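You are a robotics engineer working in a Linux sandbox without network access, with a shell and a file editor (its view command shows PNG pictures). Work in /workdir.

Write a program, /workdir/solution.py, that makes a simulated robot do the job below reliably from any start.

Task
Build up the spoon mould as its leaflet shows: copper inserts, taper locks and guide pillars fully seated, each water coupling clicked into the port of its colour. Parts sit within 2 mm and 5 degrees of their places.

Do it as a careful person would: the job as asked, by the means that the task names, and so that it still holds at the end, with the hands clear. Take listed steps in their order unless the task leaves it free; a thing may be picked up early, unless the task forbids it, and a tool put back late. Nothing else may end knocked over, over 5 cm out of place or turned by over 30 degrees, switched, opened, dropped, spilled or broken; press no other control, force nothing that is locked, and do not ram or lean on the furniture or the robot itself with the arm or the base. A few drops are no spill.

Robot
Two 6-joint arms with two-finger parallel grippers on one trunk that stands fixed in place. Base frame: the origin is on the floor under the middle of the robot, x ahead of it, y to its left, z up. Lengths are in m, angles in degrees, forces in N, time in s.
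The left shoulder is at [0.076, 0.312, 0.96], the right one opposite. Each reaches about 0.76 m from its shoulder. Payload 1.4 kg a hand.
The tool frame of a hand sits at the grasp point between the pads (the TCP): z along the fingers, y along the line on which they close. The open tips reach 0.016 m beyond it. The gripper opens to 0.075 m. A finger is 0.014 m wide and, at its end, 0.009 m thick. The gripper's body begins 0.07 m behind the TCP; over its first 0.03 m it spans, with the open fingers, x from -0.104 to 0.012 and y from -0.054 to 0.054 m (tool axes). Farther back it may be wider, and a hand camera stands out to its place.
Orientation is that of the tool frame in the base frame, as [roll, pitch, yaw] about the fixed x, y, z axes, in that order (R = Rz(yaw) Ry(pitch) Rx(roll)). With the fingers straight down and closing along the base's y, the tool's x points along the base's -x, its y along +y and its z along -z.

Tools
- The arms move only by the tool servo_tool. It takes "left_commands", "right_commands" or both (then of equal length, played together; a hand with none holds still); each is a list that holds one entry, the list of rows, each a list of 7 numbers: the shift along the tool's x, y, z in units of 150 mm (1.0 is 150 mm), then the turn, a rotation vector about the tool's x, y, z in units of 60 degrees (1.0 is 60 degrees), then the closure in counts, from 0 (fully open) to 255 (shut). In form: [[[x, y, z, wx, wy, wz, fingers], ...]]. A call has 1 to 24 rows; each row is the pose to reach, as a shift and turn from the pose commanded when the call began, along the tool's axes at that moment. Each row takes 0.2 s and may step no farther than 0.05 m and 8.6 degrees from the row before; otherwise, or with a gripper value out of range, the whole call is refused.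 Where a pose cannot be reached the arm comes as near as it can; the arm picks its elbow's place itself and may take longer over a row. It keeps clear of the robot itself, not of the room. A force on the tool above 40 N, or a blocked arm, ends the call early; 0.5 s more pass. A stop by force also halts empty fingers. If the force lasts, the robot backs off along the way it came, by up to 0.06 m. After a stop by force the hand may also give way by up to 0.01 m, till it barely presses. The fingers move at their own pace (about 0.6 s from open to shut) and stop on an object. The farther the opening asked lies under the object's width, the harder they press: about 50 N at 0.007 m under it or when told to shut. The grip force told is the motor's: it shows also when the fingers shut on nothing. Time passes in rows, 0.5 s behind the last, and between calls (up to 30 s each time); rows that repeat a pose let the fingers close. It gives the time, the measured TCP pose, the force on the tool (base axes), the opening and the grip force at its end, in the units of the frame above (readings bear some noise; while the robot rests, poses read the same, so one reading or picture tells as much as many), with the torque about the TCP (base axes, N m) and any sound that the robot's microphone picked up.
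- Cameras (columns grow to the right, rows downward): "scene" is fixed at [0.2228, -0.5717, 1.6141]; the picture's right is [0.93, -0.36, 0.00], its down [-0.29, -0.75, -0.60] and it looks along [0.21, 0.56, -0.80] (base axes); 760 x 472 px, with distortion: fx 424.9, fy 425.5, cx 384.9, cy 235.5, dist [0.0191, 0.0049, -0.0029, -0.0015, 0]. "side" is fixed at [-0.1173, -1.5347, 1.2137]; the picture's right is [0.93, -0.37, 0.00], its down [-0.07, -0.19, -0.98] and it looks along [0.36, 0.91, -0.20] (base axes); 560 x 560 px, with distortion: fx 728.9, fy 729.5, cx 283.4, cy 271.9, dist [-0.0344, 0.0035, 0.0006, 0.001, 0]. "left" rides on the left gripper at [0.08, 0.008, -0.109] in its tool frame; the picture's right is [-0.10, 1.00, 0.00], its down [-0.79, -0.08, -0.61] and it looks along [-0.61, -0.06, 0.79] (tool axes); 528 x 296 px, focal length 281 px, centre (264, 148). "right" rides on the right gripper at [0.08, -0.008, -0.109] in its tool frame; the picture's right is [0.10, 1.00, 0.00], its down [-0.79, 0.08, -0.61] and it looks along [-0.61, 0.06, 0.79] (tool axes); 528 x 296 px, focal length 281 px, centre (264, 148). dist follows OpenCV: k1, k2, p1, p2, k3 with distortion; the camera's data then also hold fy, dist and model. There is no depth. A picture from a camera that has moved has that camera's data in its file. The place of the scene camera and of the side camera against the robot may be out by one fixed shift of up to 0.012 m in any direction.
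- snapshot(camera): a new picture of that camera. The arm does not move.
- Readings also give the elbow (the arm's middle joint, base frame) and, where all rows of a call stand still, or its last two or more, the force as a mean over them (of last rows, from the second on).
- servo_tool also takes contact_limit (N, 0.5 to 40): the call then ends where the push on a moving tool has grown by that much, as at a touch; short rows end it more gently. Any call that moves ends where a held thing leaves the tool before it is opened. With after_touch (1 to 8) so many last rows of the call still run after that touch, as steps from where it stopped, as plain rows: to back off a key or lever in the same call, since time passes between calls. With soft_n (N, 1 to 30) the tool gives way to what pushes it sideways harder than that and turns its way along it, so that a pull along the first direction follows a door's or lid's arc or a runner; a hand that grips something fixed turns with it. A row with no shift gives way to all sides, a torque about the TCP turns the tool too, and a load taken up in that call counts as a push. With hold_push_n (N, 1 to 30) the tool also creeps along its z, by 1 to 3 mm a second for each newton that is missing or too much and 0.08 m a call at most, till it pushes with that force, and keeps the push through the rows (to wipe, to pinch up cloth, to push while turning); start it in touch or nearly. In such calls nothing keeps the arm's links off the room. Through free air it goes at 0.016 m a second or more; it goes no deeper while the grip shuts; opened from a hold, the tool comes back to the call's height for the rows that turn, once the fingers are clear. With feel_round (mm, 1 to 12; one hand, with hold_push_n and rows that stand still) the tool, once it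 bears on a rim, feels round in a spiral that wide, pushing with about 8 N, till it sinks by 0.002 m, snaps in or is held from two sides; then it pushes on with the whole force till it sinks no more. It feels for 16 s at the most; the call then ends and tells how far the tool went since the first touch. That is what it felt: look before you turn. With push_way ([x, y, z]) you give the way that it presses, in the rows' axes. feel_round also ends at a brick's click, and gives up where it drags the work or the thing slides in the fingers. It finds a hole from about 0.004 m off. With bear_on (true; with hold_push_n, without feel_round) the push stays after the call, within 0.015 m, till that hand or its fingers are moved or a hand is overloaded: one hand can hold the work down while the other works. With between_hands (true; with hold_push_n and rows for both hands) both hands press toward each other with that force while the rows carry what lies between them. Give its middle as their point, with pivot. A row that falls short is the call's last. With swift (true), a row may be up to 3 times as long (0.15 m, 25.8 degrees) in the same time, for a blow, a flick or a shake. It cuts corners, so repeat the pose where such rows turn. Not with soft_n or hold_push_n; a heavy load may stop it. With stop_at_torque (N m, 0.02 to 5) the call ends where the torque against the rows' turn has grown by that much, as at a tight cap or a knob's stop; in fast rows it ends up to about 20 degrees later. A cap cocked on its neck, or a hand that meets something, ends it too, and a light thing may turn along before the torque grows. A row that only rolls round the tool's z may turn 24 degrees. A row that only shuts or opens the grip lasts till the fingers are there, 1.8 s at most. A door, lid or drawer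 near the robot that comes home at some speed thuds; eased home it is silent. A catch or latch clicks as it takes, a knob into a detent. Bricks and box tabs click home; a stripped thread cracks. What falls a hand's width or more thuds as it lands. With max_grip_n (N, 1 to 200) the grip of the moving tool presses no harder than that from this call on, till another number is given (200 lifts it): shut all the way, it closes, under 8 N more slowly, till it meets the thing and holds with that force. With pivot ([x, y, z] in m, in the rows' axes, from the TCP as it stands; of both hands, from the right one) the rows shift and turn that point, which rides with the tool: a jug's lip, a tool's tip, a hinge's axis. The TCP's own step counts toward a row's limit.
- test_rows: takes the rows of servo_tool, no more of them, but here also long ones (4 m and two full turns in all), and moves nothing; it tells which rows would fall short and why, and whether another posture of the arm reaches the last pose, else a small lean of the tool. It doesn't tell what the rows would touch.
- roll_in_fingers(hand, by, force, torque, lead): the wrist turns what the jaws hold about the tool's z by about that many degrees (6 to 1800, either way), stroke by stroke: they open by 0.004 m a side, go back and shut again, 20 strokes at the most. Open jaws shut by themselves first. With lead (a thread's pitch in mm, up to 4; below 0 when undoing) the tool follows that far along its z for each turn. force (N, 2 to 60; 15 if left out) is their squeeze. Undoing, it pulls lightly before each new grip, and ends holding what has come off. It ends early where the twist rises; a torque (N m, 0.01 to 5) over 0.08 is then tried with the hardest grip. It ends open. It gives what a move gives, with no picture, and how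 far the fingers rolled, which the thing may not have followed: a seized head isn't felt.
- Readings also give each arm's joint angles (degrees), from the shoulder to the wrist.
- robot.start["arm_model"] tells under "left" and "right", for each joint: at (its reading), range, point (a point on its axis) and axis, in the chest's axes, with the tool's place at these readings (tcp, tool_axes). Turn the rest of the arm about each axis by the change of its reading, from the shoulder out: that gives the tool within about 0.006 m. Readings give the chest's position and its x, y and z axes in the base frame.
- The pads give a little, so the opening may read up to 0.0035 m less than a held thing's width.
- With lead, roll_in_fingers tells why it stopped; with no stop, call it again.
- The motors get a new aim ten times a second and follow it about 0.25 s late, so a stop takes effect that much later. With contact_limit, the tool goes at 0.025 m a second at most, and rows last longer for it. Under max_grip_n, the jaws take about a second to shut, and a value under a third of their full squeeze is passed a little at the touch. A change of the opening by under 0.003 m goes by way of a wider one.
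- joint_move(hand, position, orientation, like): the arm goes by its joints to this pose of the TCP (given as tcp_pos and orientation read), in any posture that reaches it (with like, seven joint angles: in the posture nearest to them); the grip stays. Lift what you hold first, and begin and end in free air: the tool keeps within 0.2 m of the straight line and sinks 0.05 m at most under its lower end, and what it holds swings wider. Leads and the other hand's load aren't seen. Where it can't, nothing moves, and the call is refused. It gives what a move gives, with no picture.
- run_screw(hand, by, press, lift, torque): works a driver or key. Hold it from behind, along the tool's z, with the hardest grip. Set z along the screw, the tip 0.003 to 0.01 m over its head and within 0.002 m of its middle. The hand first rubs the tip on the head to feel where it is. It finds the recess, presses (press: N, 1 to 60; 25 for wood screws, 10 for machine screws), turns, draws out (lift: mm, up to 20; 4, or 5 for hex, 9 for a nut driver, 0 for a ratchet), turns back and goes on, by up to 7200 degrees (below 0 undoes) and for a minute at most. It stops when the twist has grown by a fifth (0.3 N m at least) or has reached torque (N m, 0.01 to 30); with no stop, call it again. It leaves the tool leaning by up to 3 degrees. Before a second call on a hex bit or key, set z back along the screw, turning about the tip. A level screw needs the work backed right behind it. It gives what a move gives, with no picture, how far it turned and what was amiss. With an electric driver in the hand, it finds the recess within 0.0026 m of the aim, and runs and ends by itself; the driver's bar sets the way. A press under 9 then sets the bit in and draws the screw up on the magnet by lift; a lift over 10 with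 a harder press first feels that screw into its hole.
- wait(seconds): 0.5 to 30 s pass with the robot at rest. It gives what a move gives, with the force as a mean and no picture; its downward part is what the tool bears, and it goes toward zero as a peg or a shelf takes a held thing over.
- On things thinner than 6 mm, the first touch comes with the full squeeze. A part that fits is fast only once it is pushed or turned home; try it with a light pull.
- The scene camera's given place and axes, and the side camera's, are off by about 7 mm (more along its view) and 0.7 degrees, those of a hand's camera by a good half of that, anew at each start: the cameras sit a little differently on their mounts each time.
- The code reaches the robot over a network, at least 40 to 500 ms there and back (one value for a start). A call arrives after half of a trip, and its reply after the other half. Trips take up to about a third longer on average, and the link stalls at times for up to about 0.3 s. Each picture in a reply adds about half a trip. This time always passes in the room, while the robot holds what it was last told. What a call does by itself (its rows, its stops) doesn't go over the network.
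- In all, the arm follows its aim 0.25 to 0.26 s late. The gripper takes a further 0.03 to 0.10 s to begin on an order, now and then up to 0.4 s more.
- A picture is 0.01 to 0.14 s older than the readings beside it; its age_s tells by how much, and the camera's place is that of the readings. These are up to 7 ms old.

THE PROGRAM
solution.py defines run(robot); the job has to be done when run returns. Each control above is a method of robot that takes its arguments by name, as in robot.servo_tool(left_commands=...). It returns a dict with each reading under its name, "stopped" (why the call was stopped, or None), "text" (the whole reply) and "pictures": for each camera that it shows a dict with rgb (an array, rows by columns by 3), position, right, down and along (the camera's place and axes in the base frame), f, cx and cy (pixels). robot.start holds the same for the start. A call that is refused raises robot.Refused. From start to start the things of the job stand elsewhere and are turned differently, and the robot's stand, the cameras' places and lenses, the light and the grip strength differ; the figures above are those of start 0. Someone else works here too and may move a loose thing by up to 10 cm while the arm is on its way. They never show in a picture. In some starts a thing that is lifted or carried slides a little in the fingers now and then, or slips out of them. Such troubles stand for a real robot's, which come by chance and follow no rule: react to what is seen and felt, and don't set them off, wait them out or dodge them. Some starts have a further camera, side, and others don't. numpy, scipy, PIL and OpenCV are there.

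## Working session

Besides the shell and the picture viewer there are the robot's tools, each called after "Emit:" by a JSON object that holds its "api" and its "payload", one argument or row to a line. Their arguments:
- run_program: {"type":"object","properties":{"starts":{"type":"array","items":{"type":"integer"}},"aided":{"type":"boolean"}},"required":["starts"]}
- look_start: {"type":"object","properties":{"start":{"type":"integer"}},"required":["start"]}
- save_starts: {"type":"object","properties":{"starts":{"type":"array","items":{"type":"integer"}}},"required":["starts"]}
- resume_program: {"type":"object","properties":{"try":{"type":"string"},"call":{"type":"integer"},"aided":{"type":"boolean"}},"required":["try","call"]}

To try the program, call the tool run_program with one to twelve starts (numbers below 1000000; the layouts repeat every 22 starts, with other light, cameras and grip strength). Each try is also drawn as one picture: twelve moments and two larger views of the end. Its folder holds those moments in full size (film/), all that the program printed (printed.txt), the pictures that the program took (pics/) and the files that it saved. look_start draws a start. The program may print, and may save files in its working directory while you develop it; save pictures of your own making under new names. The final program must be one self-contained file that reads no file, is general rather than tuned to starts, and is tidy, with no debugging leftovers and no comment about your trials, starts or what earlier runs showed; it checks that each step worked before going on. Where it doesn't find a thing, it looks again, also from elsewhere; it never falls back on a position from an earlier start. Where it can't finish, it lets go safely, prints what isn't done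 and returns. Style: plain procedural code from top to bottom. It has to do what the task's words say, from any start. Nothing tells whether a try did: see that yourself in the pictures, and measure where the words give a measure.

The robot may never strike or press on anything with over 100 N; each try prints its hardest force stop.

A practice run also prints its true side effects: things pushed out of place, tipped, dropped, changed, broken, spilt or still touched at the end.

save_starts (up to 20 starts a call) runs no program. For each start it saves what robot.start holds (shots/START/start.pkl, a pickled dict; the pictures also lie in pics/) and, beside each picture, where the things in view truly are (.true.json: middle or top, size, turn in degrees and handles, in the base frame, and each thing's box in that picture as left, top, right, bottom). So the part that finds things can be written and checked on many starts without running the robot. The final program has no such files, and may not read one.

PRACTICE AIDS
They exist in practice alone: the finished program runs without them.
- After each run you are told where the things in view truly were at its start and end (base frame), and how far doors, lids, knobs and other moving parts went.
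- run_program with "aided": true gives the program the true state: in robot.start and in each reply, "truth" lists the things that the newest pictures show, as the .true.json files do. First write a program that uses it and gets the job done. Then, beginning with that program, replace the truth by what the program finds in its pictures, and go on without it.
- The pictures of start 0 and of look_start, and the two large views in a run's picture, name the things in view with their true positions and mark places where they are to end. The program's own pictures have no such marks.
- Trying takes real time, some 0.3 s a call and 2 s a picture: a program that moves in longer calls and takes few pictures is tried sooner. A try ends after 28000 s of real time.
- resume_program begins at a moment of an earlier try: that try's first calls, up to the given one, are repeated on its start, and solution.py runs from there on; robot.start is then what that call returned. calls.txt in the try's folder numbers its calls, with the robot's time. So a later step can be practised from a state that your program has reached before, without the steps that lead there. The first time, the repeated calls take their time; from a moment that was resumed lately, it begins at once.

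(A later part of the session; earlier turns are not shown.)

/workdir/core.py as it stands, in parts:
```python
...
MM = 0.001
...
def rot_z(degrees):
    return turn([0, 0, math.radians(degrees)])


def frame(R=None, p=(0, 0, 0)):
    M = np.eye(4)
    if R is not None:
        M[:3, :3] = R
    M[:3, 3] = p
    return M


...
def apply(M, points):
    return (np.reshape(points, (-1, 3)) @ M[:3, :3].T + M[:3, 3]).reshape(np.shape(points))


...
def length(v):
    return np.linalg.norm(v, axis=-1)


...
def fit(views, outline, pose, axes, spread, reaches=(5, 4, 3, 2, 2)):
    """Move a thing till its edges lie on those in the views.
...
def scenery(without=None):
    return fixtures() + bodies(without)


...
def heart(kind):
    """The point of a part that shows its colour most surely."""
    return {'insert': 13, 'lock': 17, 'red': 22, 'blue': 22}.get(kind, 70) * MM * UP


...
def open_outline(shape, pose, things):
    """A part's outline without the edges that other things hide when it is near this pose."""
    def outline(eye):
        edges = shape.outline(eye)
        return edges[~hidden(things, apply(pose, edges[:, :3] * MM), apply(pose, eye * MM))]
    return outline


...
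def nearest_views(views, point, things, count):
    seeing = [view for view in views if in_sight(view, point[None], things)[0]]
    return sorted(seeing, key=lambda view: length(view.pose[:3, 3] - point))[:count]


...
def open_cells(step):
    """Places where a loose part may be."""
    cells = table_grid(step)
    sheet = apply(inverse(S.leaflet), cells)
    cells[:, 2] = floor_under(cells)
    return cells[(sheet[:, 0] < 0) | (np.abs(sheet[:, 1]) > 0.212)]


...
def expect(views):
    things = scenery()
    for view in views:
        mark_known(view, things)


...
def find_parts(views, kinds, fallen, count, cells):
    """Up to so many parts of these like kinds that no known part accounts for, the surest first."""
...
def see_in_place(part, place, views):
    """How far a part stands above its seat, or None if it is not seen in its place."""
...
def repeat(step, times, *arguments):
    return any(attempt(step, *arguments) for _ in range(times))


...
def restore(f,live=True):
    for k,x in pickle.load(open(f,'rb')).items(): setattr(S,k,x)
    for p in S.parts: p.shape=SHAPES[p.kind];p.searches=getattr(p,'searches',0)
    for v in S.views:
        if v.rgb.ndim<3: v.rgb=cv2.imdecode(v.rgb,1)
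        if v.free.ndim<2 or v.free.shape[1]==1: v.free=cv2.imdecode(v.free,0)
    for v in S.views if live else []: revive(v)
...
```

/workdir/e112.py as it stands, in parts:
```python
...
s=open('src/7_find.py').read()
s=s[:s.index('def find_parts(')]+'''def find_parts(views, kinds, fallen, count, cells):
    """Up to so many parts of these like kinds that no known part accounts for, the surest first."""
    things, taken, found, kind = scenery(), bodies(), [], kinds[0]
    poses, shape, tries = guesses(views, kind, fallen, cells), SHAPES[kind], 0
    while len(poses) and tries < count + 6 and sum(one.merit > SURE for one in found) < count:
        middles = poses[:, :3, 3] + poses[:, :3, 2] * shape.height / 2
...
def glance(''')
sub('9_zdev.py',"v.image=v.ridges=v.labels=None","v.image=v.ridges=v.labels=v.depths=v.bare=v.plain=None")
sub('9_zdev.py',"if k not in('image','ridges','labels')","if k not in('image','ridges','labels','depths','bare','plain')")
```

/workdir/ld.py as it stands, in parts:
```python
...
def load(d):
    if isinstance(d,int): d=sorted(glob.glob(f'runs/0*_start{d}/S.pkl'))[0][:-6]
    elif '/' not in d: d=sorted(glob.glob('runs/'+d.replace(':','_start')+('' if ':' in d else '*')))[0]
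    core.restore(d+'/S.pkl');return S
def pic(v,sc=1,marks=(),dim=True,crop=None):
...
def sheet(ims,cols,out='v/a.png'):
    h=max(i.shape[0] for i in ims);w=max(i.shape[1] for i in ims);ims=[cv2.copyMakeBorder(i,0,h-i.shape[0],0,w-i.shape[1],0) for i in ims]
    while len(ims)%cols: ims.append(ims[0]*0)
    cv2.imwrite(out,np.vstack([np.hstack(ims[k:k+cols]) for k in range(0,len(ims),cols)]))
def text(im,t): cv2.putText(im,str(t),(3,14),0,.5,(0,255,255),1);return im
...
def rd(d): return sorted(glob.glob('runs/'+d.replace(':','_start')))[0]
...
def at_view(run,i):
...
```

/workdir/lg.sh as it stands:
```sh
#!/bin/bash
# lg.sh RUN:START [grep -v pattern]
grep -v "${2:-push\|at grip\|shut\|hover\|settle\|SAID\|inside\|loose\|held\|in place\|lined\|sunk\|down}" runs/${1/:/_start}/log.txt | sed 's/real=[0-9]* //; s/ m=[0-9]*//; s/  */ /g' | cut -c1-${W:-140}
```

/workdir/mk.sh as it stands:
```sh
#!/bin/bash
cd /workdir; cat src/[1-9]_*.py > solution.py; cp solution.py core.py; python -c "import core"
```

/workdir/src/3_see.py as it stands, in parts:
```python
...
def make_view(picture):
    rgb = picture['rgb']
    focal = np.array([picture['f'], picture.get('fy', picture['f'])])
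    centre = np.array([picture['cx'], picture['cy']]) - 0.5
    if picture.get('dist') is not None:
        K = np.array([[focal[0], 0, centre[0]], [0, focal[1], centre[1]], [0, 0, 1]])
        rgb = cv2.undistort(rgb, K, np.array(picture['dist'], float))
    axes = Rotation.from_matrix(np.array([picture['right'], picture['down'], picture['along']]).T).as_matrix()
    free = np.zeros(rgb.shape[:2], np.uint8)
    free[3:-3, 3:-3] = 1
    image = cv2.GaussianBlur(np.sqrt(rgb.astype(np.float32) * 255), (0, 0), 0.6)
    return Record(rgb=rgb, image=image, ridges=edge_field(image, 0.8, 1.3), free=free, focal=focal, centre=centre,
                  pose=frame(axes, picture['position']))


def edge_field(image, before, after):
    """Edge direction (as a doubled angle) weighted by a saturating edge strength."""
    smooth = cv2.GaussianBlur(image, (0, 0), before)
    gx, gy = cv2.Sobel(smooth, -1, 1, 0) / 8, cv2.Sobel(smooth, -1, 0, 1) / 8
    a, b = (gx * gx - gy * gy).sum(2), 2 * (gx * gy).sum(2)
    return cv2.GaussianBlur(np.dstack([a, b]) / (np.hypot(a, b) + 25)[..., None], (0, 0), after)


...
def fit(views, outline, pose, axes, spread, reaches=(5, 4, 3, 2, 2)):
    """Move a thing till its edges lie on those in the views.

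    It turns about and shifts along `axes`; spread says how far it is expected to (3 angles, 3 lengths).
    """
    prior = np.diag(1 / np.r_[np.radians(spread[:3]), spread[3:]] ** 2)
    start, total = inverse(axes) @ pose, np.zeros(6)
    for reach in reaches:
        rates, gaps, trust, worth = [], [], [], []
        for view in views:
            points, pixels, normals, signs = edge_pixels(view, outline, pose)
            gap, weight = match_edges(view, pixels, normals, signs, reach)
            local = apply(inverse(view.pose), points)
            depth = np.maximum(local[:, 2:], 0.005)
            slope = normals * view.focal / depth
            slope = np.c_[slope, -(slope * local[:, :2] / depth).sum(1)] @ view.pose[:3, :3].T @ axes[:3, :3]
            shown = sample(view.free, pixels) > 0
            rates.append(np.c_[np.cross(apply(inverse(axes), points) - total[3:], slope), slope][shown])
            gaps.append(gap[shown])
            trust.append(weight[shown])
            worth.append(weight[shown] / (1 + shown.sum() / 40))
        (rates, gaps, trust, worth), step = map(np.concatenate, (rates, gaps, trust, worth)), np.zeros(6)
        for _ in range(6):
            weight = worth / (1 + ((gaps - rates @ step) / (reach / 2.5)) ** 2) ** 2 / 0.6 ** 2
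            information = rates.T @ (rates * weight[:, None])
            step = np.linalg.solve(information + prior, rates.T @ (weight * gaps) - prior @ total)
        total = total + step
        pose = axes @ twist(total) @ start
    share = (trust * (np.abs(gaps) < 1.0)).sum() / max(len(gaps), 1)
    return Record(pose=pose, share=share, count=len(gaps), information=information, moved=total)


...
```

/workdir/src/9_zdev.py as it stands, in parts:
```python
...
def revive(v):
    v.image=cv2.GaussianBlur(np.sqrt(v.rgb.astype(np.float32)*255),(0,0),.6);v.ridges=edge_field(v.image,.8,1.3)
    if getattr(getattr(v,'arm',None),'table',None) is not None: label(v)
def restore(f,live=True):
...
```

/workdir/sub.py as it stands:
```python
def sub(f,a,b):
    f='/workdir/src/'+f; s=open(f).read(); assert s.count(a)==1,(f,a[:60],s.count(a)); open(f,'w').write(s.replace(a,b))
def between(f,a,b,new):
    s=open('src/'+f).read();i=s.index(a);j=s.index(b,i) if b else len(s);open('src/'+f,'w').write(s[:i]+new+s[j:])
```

View /workdir/v/a.png

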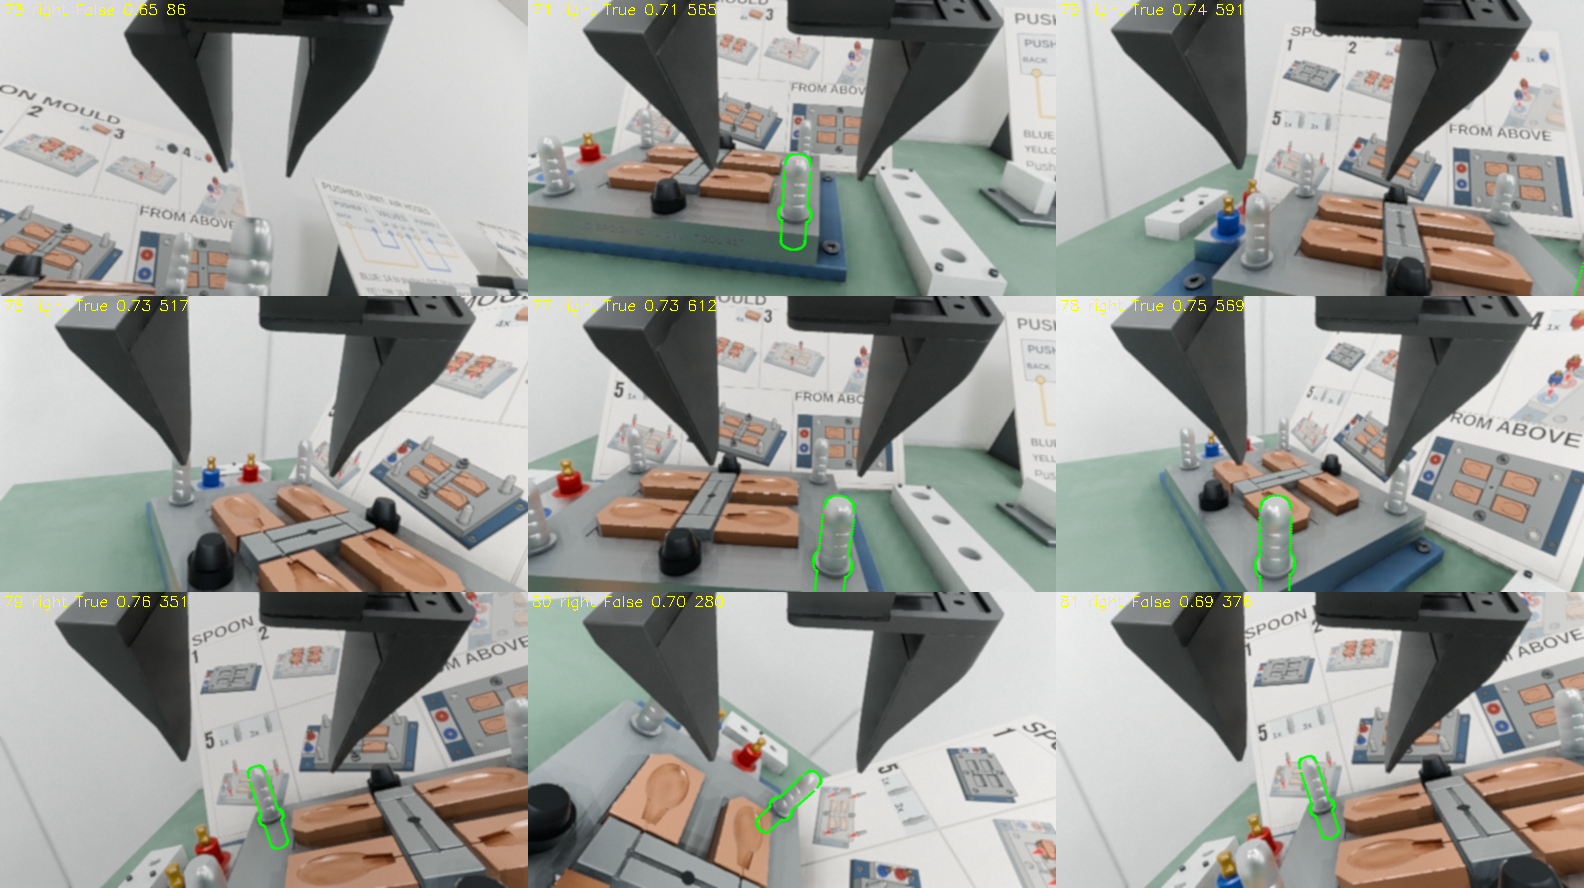

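```bash
cd /workdir; cat > t100.py <<'E'
from ld import *
S=load('044:252');print(len(S.views))
ims=[]
for i in [65,66,67,68,79,80,81,82,83,84,135,136]:
    v=S.views[i];ims.append(text(pic(v,1,[(getattr(v,'marks',[]),(0,255,0))],False),f'{i} {v.arm.name} {bool(getattr(v,"placed",0))}'))
sheet(ims,3)
E
python t100.py; W=190 ./lg.sh 044:252 zzz | awk '/MOVE pillar .* 167.6/{f=1} f' | grep -v "stock\|examine\|in place\|lined"
```

```text
143
MOVE pillar [ 167.6 -272.4] -> [ 130.7 -257.1] right 24.8 ('rake', 80, 0.0, 45.0, -90.0, 16.5) [t=1005 cpu=373 v=79]
 loose 0.69 0.8 113 0.8 [-0.1 3.2 -3.5] [False]
 sunk [-0.5 0.8 2.5] [ 0.1 -0.8 1.3 -0.6 -0. -0.2]
 at grip [-0.9 0.6 1. ]
 raked [-42.7 7.1 -13.7] [-37. 15.3 0. ] [14.4, 1.0, -4.3]
 claim pillar merit 0.54 at [ 186.2 -298.9 -28.2] lean 94 [0.54, 0.43]
MOVE pillar [ 168.6 -265.3] -> [ 128.6 -265.3] right 32.9 ('rake', 80, 0.0, 45.0, -90.0, 24.2) [t=1266 cpu=525 v=94]
 loose 0.78 0.78 114 0.78 [ 0.2 0.5 -2.1] [False]
 sunk [-0.6 -1.3 0.8] [-0.1 -0.4 0.5 -0.1 0.1 -0.2]
 at grip [-1.4 -1.4 0.5]
 raked [-46.9 -4.4 -14. ] [-40. 0. 0.] [12.4, 0.2, -4.1]
 claim pillar merit 0.60 at [ 176.5 -298.3 -31.2] lean 93 [0.6, 0.44]
MOVE pillar [ 159.7 -264.3] -> [ 175. -301.3] right 33.0 ('rake', 15, 0.0, 45.0, -90.0, 30.5) [t=1394 cpu=590 v=103]
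 loose 0.87 0.87 77 0.95 [-0.7 -0.6 0. ] [False]
 sunk [-1.5 -0.6 -1.9] [0. 0. 0.2 0.1 0.1 0.2]
 at grip [-1.4 -0.6 -1.9]
 sunk [-2.8 -0.2 -2.7] [ 0. -0. 0. 0.8 -0. 0.3]
 at grip [-2.7 -0.1 -2.6]
 sunk [2.9 0.7 6.4] [-0. -0.5 0.1 -0.7 -0.1 0.4]
 at grip [ 1.9 -0.2 -0.3]
 raked [ 15.5 -35. 2.4] [ 15.3 -37. 0. ] [-14.7, -2.1, 2.8]
 claim pillar merit 0.47 at [ 176.3 -302.1 -24.3] lean 99 [0.47, 0.44]
MOVE pillar [ 159. -268.8] -> [ 122. -253.5] right 28.5 ('rake', 15, 0.0, 52.5, -90.0, 22.3) [t=1839 cpu=925 v=128]
 loose 0.34 0.75 112 0.79 [ 0.2 0.6 -7.2] [False]
 sunk [-1.8 -0.1 -2.3] [ 0. -0.1 0.5 0.1 -0. -0.4]
 at grip [-0.3 0.1 0.1]
 raked [-34.9 10.7 1.1] [-37. 15.3 0. ] [12.3, 0.2, -3.7]
 claim pillar merit 0.67 at [ 161.7 -301.1 -25.4] lean 96 [0.67, 0.54]
MOVE pillar [ 144.9 -267.3] -> [-199.8 -176.6] right 27.3 (1, (0, 140.0, 9, 0), [24, 0], 21.2, 5.1) [t=1937 cpu=964 v=135]
 loose 0.82 0.66 89 0.66 [ 1.8 0. -2.6] [False]
 sunk [ 1.8 -0.4 5.6] [ 0. -0.3 -0.4 0.3 0.3 -0.2]
 at grip [ 0.5 -1.1 0.2]
 shut 0.0153
 hover [ 7. 1.9 13.6] True [-0.1 -0.3 -0.2 -1.8 -1.2 0.3]
 held 0.47 22 [-0. -0.1 -0. 0.2 0.7 0.1] 0.38 48 [ 0.5 11.6 0.3 -3.1 -2.3 13.5]
 held 0.53 105 [-0. 2.1 -0. 0.5 -0.1 2.6] 0.87 112 [-0.7 0.6 -0.5 -4.8 -0.8 10.8]
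dev limit
END [t=2102 cpu=1102 v=143]
```

View /workdir/v/a.png

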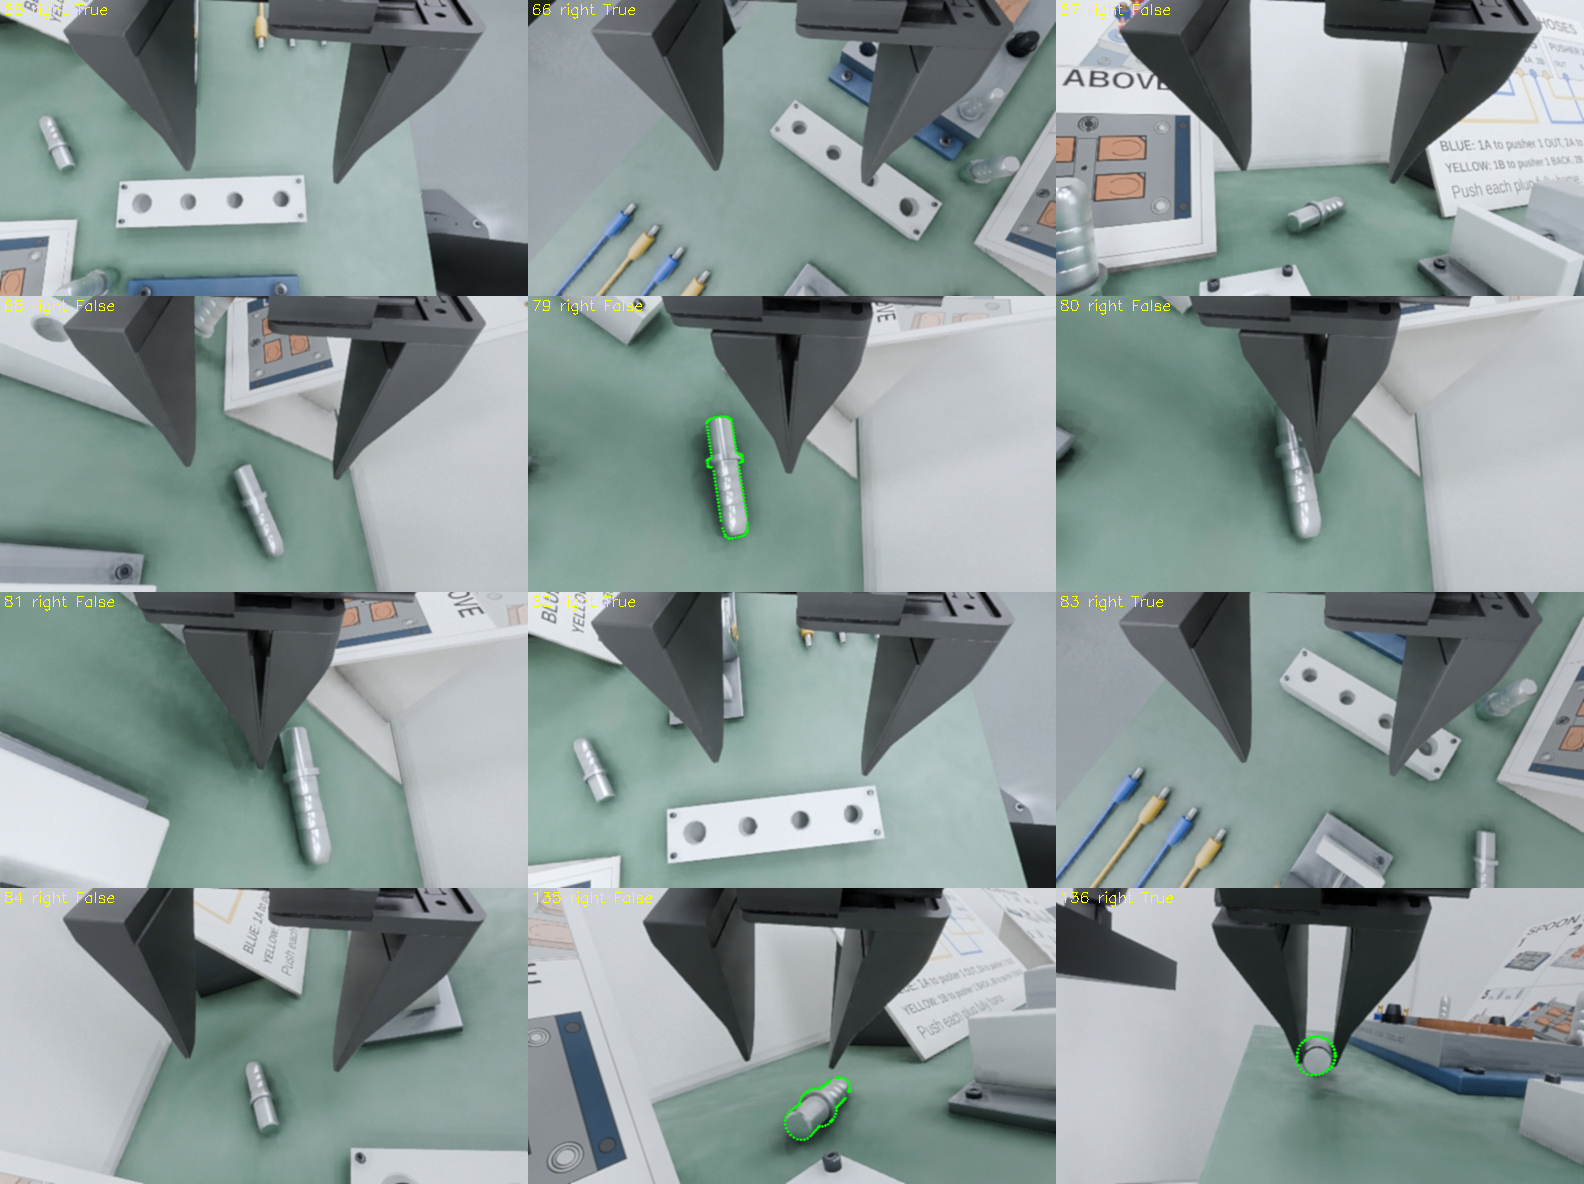

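```bash
cd /workdir; for r in 044:250 044:258 044:254 044:251 043:246; do echo "== $r"; W=125 ./lg.sh $r | grep -v "stock.*fallen=False\|claim.*lean 0 " | awk '{l[NR]=$0} END{for(i=1;i<=NR;i++) if (l[i] !~ /^MOVE/ || l[i+1] !~ /^MOVE/ || l[i-1] !~ /^MOVE/) print l[i]}' | grep -v "stock\|^leaflet"; done
```

```text
== 044:250
 examine red merit 0.72 views 4 colour 0.89 at [-162. 137.3 -16.8] lean 0 [0.65]
 examine pillar merit 0.60 views 4 colour 0.55 at [-145.2 -290.8 -2.9] lean 0 [0.53]
MOVE insert [-156.4 197.7] -> [31. 47.] left 1.5 (0, (-90, 30.0, 24.3, 0), [0, 0], 0.0, 1.5) [t=275 cpu=301 v=25]
MOVE pillar [111.4 -86.4] -> [-66. 102.] right 5.3 (0, (0, 50.0, 64, 0), [0, 0], 4.6, 0.8) [t=1110 cpu=366 v=79]
 examine pillar merit 0.45 views 4 colour 0.52 at [ -2.9 -49.3 26.7] lean 116 [0.45, 0.38]
 examine pillar merit 0.81 views 3 colour 0.86 at [ 109.6 -142.2 -29. ] lean 94 [0.81, 0.58]
 claim pillar merit 0.81 at [ 109.6 -142.2 -29. ] lean 94 [0.81, 0.58]
MOVE pillar [ 104.2 -104.7] -> [-190. -175.] right 30.3 (1, (0, -50.0, 54, 0), [-24, 0], 25.2, 4.1) [t=1203 cpu=416 v=86]
MOVE thick [ 153.8 -274.8] -> [ -66. -102.] right 1.3 (0, (0, 50.0, 54, 0), [0, 0], 0.6, 0.8) [t=1365 cpu=423 v=94]
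The mould is built up.
END [t=1452 cpu=433 v=102]
== 044:258
 examine red merit 0.69 views 8 colour 0.44 at [102.8 86.4 -17.1] lean 176 [0.69, 0.61]
 claim red merit 0.69 at [102.8 86.4 -17.1] lean 176 [0.69, 0.61]
 ends v19 share 0.69 d 0.26 el -10 [[-0.11999999731779099, -0.30000001192092896], [0.3700000047683716, -0.18000000715255737]]
 ends v20 share 0.80 d 0.30 el -23 [[], [0.14000000059604645, 0.5400000214576721]] -0.56
 ends v21 share 0.82 d 0.31 el -23 [[], [0.14000000059604645, 0.49000000953674316]] -0.59
 examine insert merit 0.89 views 3 colour 0.87 at [-191.5 267.5 -28.4] lean 0 [0.82, 0.58]
MOVE insert [-191.5 267.5] -> [31. 47.] left 0.0 (0, (0, -20.0, 24.3, 0), [0, 0], 0.0, 0.0) [t=478 cpu=456 v=38]
MOVE pillar [ 138.3 -335.2] -> [-66. 102.] right 7.6 (0, (0, 40.0, 64, 0), [0, 0], 6.5, 1.1) [t=1112 cpu=514 v=88]
 examine pillar merit 0.69 views 4 colour 0.70 at [ 137.3 -335.7 -1.3] lean 0 [0.62]
MOVE pillar [ 137.3 -335.7] -> [-66. 102.] right 8.6 (0, (0, 40.0, 64, 0), [0, 0], 7.5, 1.2) [t=1154 cpu=531 v=93]
MOVE thick [ 49.9 -156.6] -> [ -66. -102.] right 0.3 (0, (0, 30.0, 45, 0), [0, 0], 0.0, 0.2) [t=1213 cpu=535 v=97]
The mould is built up.
END [t=1291 cpu=543 v=106]
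== 044:254
 examine insert merit 0.84 views 7 colour 0.88 at [ -33.6 -346.5 -27.6] lean 0 [0.77, 0.59]
 examine pillar merit 0.81 views 5 colour 0.69 at [-133.7 -266.6 -2. ] lean 0 [0.74]
MOVE insert [-144.1 187.7] -> [31. 47.] left 0.2 (0, (0, -15.0, 24.3, 0), [0, 0], 0.0, 0.2) [t=164 cpu=189 v=21]
MOVE insert [-139.3 -142. ] -> [-31. 47.] left 0.0 (0, (180, 20.0, 24.3, 0), [0, 0], 0.0, 0.0) [t=302 cpu=199 v=30]
 examine insert merit 0.81 views 4 colour 0.88 at [-166.3 -222.8 -26.5] lean 0 [0.74, 0.49]
MOVE insert [-166.3 -222.8] -> [-31. 47.] left 0.1 (0, (180, 25.0, 24.3, 0), [0, 0], 0.0, 0.1) [t=347 cpu=243 v=35]
MOVE thick [-189.5 -284.7] -> [ -66. -102.] right 0.0 (0, (0, -20.0, 45, 0), [0, 0], 0.0, 0.0) [t=843 cpu=286 v=73]
The mould is built up.
END [t=938 cpu=299 v=82]
== 044:251
 examine insert merit 0.89 views 7 colour 0.84 at [-194.3 -137.6 -28.1] lean 0 [0.82, 0.58]
MOVE insert [-156. 53.5] -> [31. 47.] left 0.5 (0, (180, 35.0, 24.3, 0), [0, 0], 0.0, 0.5) [t=160 cpu=93 v=19]
MOVE lock [-133.3 175.1] -> [72. 0.] right 1.2 (0, (0, 35.0, 18.5, 0), [0, 0], 0.0, 1.2) [t=492 cpu=116 v=39]
 examine lock merit 0.09 views 3 colour 0.21 at [-116.6 213.5 3.3] lean 152 [0.09, 0.08]
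 examine lock merit 0.72 views 5 colour 0.57 at [-210.4 157.8 -26.3] lean 88 [0.72, 0.52]
 claim lock merit 0.72 at [-210.4 157.8 -26.3] lean 88 [0.72, 0.52]
MOVE lock [-117.5 236.2] -> [72. 0.] left 1.2 (0, (0, 35.0, 18.5, 0), [0, 0], 0.0, 1.2) [t=614 cpu=152 v=48]
MOVE thick [ 149.3 -253.9] -> [ -66. -102.] right 0.4 (0, (0, 35.0, 45, 0), [0, 0], 0.0, 0.4) [t=1117 cpu=191 v=80]
The mould is built up.
END [t=1204 cpu=203 v=88]
== 043:246
 gap? blue [-158.9 190.5] [3 4] 0.66 44
MOVE insert [-146.4 -75. ] -> [31. 47.] left 2.4 (0, (-90, 25.0, 24.3, 0), [0, 0], 0.6, 1.7) [t=252 cpu=110 v=33]
MOVE lock [-174.7 127. ] -> [72. 0.] left 1.4 (0, (0, 40.0, 18.5, 0), [0, 0], 0.0, 1.4) [t=484 cpu=132 v=52]
 examine red merit 0.39 views 3 colour 0.43 at [ 11.7 138.2 7.7] lean 55 [0.39, 0.27]
 examine red merit 0.82 views 2 colour 0.50 at [103.9 106.6 -17.1] lean 0 [0.75]
MOVE lock [-204.1 200.5] -> [72. 0.] left 1.4 (0, (0, 40.0, 18.5, 0), [0, 0], 0.0, 1.4) [t=553 cpu=160 v=61]
MOVE pillar [-101.7 61. ] -> [-66. 102.] left 0.3 (0, (0, 20.0, 54, 0), [0, 0], 0.3, 0.0) [t=856 cpu=183 v=85]
 examine pillar merit 0.88 views 3 colour 0.87 at [-147.8 57.3 -29.8] lean 95 [0.88, 0.67]
 claim pillar merit 0.88 at [-147.8 57.3 -29.8] lean 95 [0.88, 0.67]
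MOVE pillar [-109.9 58.7] -> [-66. 102.] left 2.3 (0, (0, -50.0, 54, 0), [0, 0], 0.5, 0.8) [t=909 cpu=206 v=90]
MOVE thick [-181.2 -152.5] -> [ -66. -102.] right 0.0 (0, (0, 20.0, 45, 0), [0, 0], 0.0, 0.0) [t=971 cpu=211 v=95]
The mould is built up.
END [t=1064 cpu=223 v=104]
```

```bash
cd /workdir; cat > t101.py <<'E'
from ld import *
for d in sorted(glob.glob('runs/03[78]_*')+glob.glob('runs/04[34]_*')):
    try: s=pickle.load(open(d+'/S.pkl','rb'))
    except Exception as e: print(d,e);continue
    out=d[5:]
    for a in ('left','right'):
        L=np.array([(l[3],l[4]) for l in s['log'] if l[0]=='sight' and l[1]==a and l[4]>150]);L=L[L[:,0]>.55]
        v=next(v for v in s['views'] if v.arm.name==a);g=cv2.imdecode(v.rgb,0).astype(np.float32)
        out+=f' | {a} n{len(L):3d} med {np.median(L[:,0]):.2f} p10 {np.percentile(L[:,0],10):.2f} <.7 {(L[:,0]<.7).sum():2d} mean {g.mean():.0f}'
    print(out)
E
python t101.py
```

```text
037_start220 | left n 41 med 0.87 p10 0.79 <.7  1 mean 139 | right n 17 med 0.89 p10 0.80 <.7  0 mean 129
037_start221 | left n 19 med 0.96 p10 0.88 <.7  0 mean 131 | right n 37 med 0.84 p10 0.78 <.7  0 mean 144
037_start222 | left n 37 med 0.85 p10 0.70 <.7  4 mean 160 | right n 27 med 0.87 p10 0.82 <.7  0 mean 146
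037_start223 | left n 27 med 0.87 p10 0.79 <.7  0 mean 140 | right n 20 med 0.87 p10 0.84 <.7  0 mean 139
037_start224 | left n 27 med 0.91 p10 0.80 <.7  0 mean 144 | right n 25 med 0.82 p10 0.74 <.7  2 mean 159
037_start225 | left n 54 med 0.77 p10 0.69 <.7 10 mean 164 | right n 15 med 0.92 p10 0.84 <.7  0 mean 144
037_start226 | left n 35 med 0.86 p10 0.76 <.7  0 mean 126 | right n 21 med 0.83 p10 0.74 <.7  0 mean 154
037_start227 | left n 41 med 0.88 p10 0.80 <.7  0 mean 121 | right n 22 med 0.85 p10 0.81 <.7  0 mean 138
037_start228 | left n 31 med 0.87 p10 0.76 <.7  2 mean 145 | right n 25 med 0.83 p10 0.78 <.7  0 mean 141
038_start229 | left n 28 med 0.92 p10 0.82 <.7  2 mean 154 | right n 32 med 0.87 p10 0.82 <.7  0 mean 133
038_start230 | left n 41 med 0.89 p10 0.76 <.7  4 mean 107 | right n 22 med 0.79 p10 0.73 <.7  2 mean 119
038_start231 | left n 36 med 0.87 p10 0.69 <.7  4 mean 132 | right n 32 med 0.85 p10 0.77 <.7  2 mean 149
038_start232 | left n 38 med 0.83 p10 0.71 <.7  4 mean 129 | right n 38 med 0.84 p10 0.70 <.7  4 mean 141
038_start233 | left n 41 med 0.86 p10 0.75 <.7  2 mean 139 | right n 25 med 0.84 p10 0.73 <.7  2 mean 150
038_start234 | left n 34 med 0.86 p10 0.74 <.7  3 mean 134 | right n 19 med 0.89 p10 0.75 <.7  0 mean 119
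038_start236 | left n 48 med 0.89 p10 0.76 <.7  2 mean 129 | right n 26 med 0.71 p10 0.67 <.7 11 mean 160
038_start237 | left n 30 med 0.82 p10 0.67 <.7  4 mean 146 | right n 33 med 0.87 p10 0.78 <.7  0 mean 142
runs/038_start238 [Errno 2] No such file or directory: 'runs/038_start238/S.pkl'
038_start239 | left n 36 med 0.84 p10 0.76 <.7  2 mean 125 | right n 11 med 0.94 p10 0.89 <.7  0 mean 152
038_start240 | left n 57 med 0.89 p10 0.82 <.7  0 mean 134 | right n 27 med 0.92 p10 0.78 <.7  0 mean 126
038_start241 | left n 24 med 0.87 p10 0.78 <.7  0 mean 131 | right n 46 med 0.87 p10 0.82 <.7  0 mean 137
043_start242 | left n 35 med 0.86 p10 0.82 <.7  0 mean 147 | right n 19 med 0.87 p10 0.82 <.7  0 mean 138
043_start243 | left n 22 med 0.84 p10 0.68 <.7  3 mean 133 | right n 34 med 0.86 p10 0.80 <.7  1 mean 122
043_start244 | left n 38 med 0.89 p10 0.76 <.7  2 mean 131 | right n 24 med 0.84 p10 0.76 <.7  0 mean 110
043_start245 | left n 28 med 0.86 p10 0.79 <.7  1 mean 129 | right n 18 med 0.85 p10 0.83 <.7  0 mean 128
043_start246 | left n 47 med 0.91 p10 0.81 <.7  0 mean 130 | right n 32 med 0.84 p10 0.72 <.7  2 mean 122
043_start247 | left n 43 med 0.86 p10 0.76 <.7  2 mean 147 | right n 13 med 0.93 p10 0.83 <.7  0 mean 139
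043_start248 | left n 27 med 0.92 p10 0.80 <.7  0 mean 135 | right n 26 med 0.86 p10 0.81 <.7  0 mean 157
043_start249 | left n 40 med 0.88 p10 0.79 <.7  0 mean 152 | right n 22 med 0.85 p10 0.79 <.7  0 mean 151
044_start250 | left n 47 med 0.80 p10 0.67 <.7  7 mean 144 | right n 35 med 0.84 p10 0.76 <.7  2 mean 125
044_start251 | left n 31 med 0.92 p10 0.85 <.7  0 mean 146 | right n 35 med 0.85 p10 0.78 <.7  0 mean 148
044_start252 | left n 34 med 0.86 p10 0.76 <.7  1 mean 148 | right n 23 med 0.82 p10 0.74 <.7  0 mean 131
044_start253 | left n 42 med 0.81 p10 0.67 <.7  7 mean 140 | right n 33 med 0.85 p10 0.68 <.7  4 mean 159
044_start254 | left n 35 med 0.83 p10 0.69 <.7  4 mean 145 | right n 31 med 0.86 p10 0.75 <.7  2 mean 121
044_start255 | left n 41 med 0.83 p10 0.70 <.7  4 mean 135 | right n 25 med 0.85 p10 0.78 <.7  0 mean 126
044_start256 | left n 59 med 0.87 p10 0.78 <.7  3 mean 145 | right n 32 med 0.73 p10 0.68 <.7 11 mean 140
044_start258 | left n 45 med 0.84 p10 0.72 <.7  3 mean 168 | right n 23 med 0.90 p10 0.77 <.7  0 mean 143
```

```bash
cd /workdir; cat > t102.py <<'E'
from ld import *
def blur_of(rgb):
    g=np.sqrt(rgb[...,1].astype(np.float32)*255)
    a,b=[np.percentile(np.hypot(*np.gradient(cv2.GaussianBlur(g,(0,0),s))),99.7) for s in (.5,2)]
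    return a/b
def noise(rgb):
    g=np.sqrt(rgb[...,1].astype(np.float32)*255);return np.median(np.abs(cv2.Laplacian(g,-1)))
for d in ['044:256','038:236','037:225','044:250','044:253','044:251','037:221']:
    core.restore(rd(d)+'/S0.pkl',False)
    for a in S.arms:
        V=[v for v in S.views if v.arm is a and v.placed]
        out=f'{d} {a.name:5s} ratio {np.median([blur_of(v.rgb) for v in V]):.2f} sd {np.std([blur_of(v.rgb) for v in V]):.2f} noise {noise(V[0].rgb):.1f} :'
        for k in (0,.5,1,2,3):
            sh=[];bad=[]
            for v in V:
                im=cv2.GaussianBlur(np.sqrt(v.rgb.astype(np.float32)*255),(0,0),.6)
                v.image=im+k*(im-cv2.GaussianBlur(im,(0,0),1.2))
                sh.append(fit([v],mould_outline,np.eye(4),v.pose,np.repeat([1,.005],3)*.6).share)
                bad.append(fit([v],mould_outline,frame(rot_z(5),[.02,.015,0]),v.pose,np.repeat([1,.005],3)*.6).share)
            out+=f'  k{k}: {np.median(sh):.2f}/{np.median(bad):.2f}'
        print(out)
E
python t102.py
```

```text
044:256 left  ratio 2.69 sd 0.05 noise 2.7 :  k0: 0.98/0.20  k0.5: 0.99/0.24  k1: 0.99/0.27  k2: 0.99/0.29  k3: 0.99/0.32
044:256 right ratio 1.85 sd 0.03 noise 2.0 :  k0: 0.85/0.15  k0.5: 0.86/0.17  k1: 0.86/0.17  k2: 0.86/0.20  k3: 0.86/0.24
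038:236 left  ratio 2.40 sd 0.07 noise 2.4 :  k0: 0.95/0.18  k0.5: 0.96/0.18  k1: 0.96/0.20  k2: 0.96/0.24  k3: 0.95/0.30
038:236 right ratio 1.84 sd 0.04 noise 2.1 :  k0: 0.90/0.14  k0.5: 0.91/0.15  k1: 0.92/0.17  k2: 0.92/0.22  k3: 0.92/0.25
037:225 left  ratio 1.83 sd 0.06 noise 2.1 :  k0: 0.90/0.12  k0.5: 0.89/0.13  k1: 0.89/0.15  k2: 0.89/0.18  k3: 0.89/0.22
037:225 right ratio 3.35 sd 0.15 noise 2.6 :  k0: 0.95/0.23  k0.5: 0.96/0.28  k1: 0.96/0.30  k2: 0.97/0.34  k3: 0.96/0.37
044:250 left  ratio 2.01 sd 0.04 noise 2.2 :  k0: 0.92/0.16  k0.5: 0.92/0.17  k1: 0.92/0.20  k2: 0.93/0.25  k3: 0.92/0.26
044:250 right ratio 2.32 sd 0.08 noise 2.3 :  k0: 0.95/0.17  k0.5: 0.96/0.21  k1: 0.96/0.24  k2: 0.96/0.27  k3: 0.96/0.30
044:253 left  ratio 1.94 sd 0.07 noise 2.3 :  k0: 0.89/0.16  k0.5: 0.89/0.17  k1: 0.89/0.18  k2: 0.89/0.20  k3: 0.89/0.25
044:253 right ratio 2.25 sd 0.08 noise 2.3 :  k0: 0.92/0.17  k0.5: 0.92/0.20  k1: 0.92/0.24  k2: 0.93/0.26  k3: 0.93/0.29
044:251 left  ratio 3.10 sd 0.18 noise 2.9 :  k0: 0.97/0.23  k0.5: 0.97/0.25  k1: 0.97/0.27  k2: 0.97/0.31  k3: 0.97/0.34
044:251 right ratio 2.44 sd 0.09 noise 2.0 :  k0: 0.93/0.17  k0.5: 0.93/0.19  k1: 0.93/0.21  k2: 0.94/0.24  k3: 0.94/0.26
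037:221 left  ratio 2.69 sd 0.12 noise 2.5 :  k0: 0.97/0.19  k0.5: 0.97/0.23  k1: 0.97/0.25  k2: 0.97/0.30  k3: 0.97/0.31
037:221 right ratio 2.14 sd 0.08 noise 1.9 :  k0: 0.93/0.15  k0.5: 0.94/0.18  k1: 0.95/0.19  k2: 0.95/0.23  k3: 0.96/0.26
```

```bash
cd /workdir; python - <<'E'
from sub import *
sub('3_see.py',"""    return Record(rgb=rgb, image=image, ridges=edge_field(image, 0.8, 1.3), free=free, focal=focal, centre=centre,
                  pose=frame(axes, picture['position']))
""","""    return Record(rgb=rgb, image=image, ridges=edge_field(image, 0.8, 1.3), tolerance=edge_tolerance(image), free=free,
                  focal=focal, centre=centre, pose=frame(axes, picture['position']))


def edge_tolerance(image):
    \"\"\"How many pixels an edge may be off its place: more in a blurred picture.\"\"\"
    crisp, soft = (np.percentile(np.hypot(*np.gradient(x)), 99.7) for x in (image[..., 1], cv2.GaussianBlur(image[..., 1], (0, 0), 1.9)))
    return np.clip(2.35 * soft / (crisp + 1e-6), 1.0, 1.5)
""")
sub('3_see.py',"        rates, gaps, trust, worth = [], [], [], []","        rates, gaps, hits, worth = [], [], [], []")
sub('3_see.py',"            trust.append(weight[shown])\n","            hits.append((weight * (np.abs(gap) < view.tolerance))[shown])\n")
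sub('3_see.py',"(rates, gaps, trust, worth), step = map(np.concatenate, (rates, gaps, trust, worth))","(rates, gaps, hits, worth), step = map(np.concatenate, (rates, gaps, hits, worth))")
sub('3_see.py',"""    share = (trust * (np.abs(gaps) < 1.0)).sum() / max(len(gaps), 1)
    return Record(pose=pose, share=share, count""","""    return Record(pose=pose, share=hits.sum() / max(len(hits), 1), count""")
sub('9_zdev.py',"v.ridges=edge_field(v.image,.8,1.3)\n    if","v.ridges=edge_field(v.image,.8,1.3);v.tolerance=edge_tolerance(v.image)\n    if")
E
./mk.sh; cat > t103.py <<'E'
from ld import *
for d in ['044:256','038:236','037:225','044:250','044:251']:
    S=load(d)
    for a in S.arms:
        V=[v for v in S.views if v.arm is a];print(d,a.name,np.percentile([v.tolerance for v in V],[10,50,90]))
S=at_view('044:256',75)
for i in range(74,82):
    v=S.views[i];t=v.tolerance;o=[]
    for v.tolerance in (1,t):
        p=S.places[8]
        o+=[fit([v],mould_outline,np.eye(4),v.pose,np.repeat([1,.005],3)*.6).share]
    print(i,t,np.array(o))
for t in (1,1.3):
    for v in S.views: v.tolerance=t
    for vs in ([79],[79,80],[80,81],[75,76,77,78]): see_in_place(S.places[8].part or next(p for p in S.parts if p.kind=='pillar' and p.seated),S.places[8],[S.views[i] for i in vs])
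E
python t103.py
```

```text
044:256 left [1.   1.01 1.08]
044:256 right [1.31 1.35 1.39]
038:236 left [1.03 1.07 1.12]
038:236 right [1.32 1.34 1.38]
037:225 left [1.3  1.36 1.42]
037:225 right [1. 1. 1.]
044:250 left [1.22 1.27 1.31]
044:250 right [1.07 1.11 1.16]
044:251 left [1. 1. 1.]
044:251 right [1.04 1.07 1.14]
74 1.3386302 [0.71 0.78]
75 1.3428577 [0.73 0.83]
76 1.3519862 [0.74 0.81]
77 1.3713048 [0.73 0.8 ]
78 1.3341001 [0.76 0.81]
79 1.3795016 [0.73 0.81]
80 1.3067306 [0.71 0.76]
81 1.3563379 [0.68 0.78]
   in place 0.59 75 rise -0.1 lean 0.0 [0.02 0.06] [True]
   in place 0.5 149 rise 0.1 lean 0.4 [-0.44  0.11] [True, False]
   in place 0.51 154 rise -0.4 lean 0.7 [-0.59  0.64] [False, False]
   in place 0.6 308 rise 0.0 lean 0.1 [-0.03 -0.07] [True, True, True, True]
   in place 0.68 75 rise -0.1 lean 0.0 [0.02 0.06] [True]
   in place 0.65 149 rise 0.1 lean 0.4 [-0.44  0.11] [True, False]
   in place 0.56 154 rise -0.4 lean 0.7 [-0.59  0.64] [False, False]
   in place 0.62 308 rise 0.0 lean 0.1 [-0.03 -0.07] [True, True, True, True]
```

```bash
cd /workdir; cat > t104.py <<'E'
from ld import *
def supple(views,found,things):
    near=nearest_views(views,apply(found.pose,heart(found.kind)),things,8);outline=open_outline(found.shape,found.pose,things)
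    fits=[fit([v],outline,found.pose,v.pose,np.repeat([.15 if v.placed else .5,.0005],3),(4,3,2)) for v in near]
    return sum(f.share*f.count for f in fits)/max(1,sum(f.count for f in fits)),[(round(f.share,2),bool(v.placed)) for f,v in zip(fits,near)]
for run,i0,i1,spots,kind in [('044:252',65,71,[(190,-302,-28),(53,-337,50)],'pillar'),('044:252',106,112,[(177,-302,-27),(93,-213,-4)],'pillar'),('044:256',82,104,[(88,2,28),(103,28,-31),(101,60,-29),(244,190,-32)],'pillar'),('044:250',80,86,[(-3,-49,27),(110,-142,-29)],'pillar'),('043:246',53,61,[(12,138,8),(104,107,-17)],'red'),('044:251',40,48,[(-117,213,3),(-210,158,-26)],'lock')]:
    S=at_view(run,i0+1);V=S.views[i0:i1];cells=open_cells(.003);expect(V);things=scenery()
    for s in spots:
        F=find_parts(V,[kind],True,1,cells[length(cells[:,:2]-np.array(s[:2])*MM)<.02])
        for f in F[:1]: print(run,s,f.spot/MM,round(f.merit,2),round(f.share,2),*supple(V,f,things))
E
python t104.py
```

```text
044:252 (190, -302, -28) [ 193.59 -299.83  -29.43] 0.54 0.57 0.7088203 [(0.88, False), (0.84, False), (0.63, False), (0.5, True)]
044:252 (177, -302, -27) [ 178.55 -302.61  -29.21] 0.57 0.59 0.81804764 [(0.9, False), (0.82, False), (0.71, False), (0.87, False), (0.8, False)]
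044:256 (88, 2, 28) [98.5   3.43  2.58] 0.41 0.42 0.43425736 [(0.03, True), (0.0, True), (0.5, True), (0.55, True), (0.47, False), (0.57, True), (0.57, True), (0.15, True)]
044:256 (103, 28, -31) [104.85  43.02 -23.53] 0.43 0.48 0.51438874 [(0.52, True), (0.49, True), (0.52, True), (0.51, True), (0.48, False), (0.51, False), (0.57, True), (0.53, True)]
044:256 (101, 60, -29) [102.02  61.77 -17.62] 0.43 0.44 0.48066625 [(0.47, True), (0.52, True), (0.52, True), (0.53, True), (0.05, True), (0.64, False), (0.46, False), (0.44, True)]
044:250 (110, -142, -29) [ 109.57 -142.23  -29.  ] 0.83 0.9 0.87846166 [(0.96, True), (0.91, True), (0.66, True)]
043:246 (104, 107, -17) [101.73 114.87 -19.07] 0.52 0.66 0.6768558 [(0.72, True), (0.63, True)]
044:251 (-210, 158, -26) [-210.39  157.83  -26.29] 0.7 0.74 0.8368795 [(0.83, True), (0.87, True), (0.93, True), (0.78, True), (0.77, True)]
```

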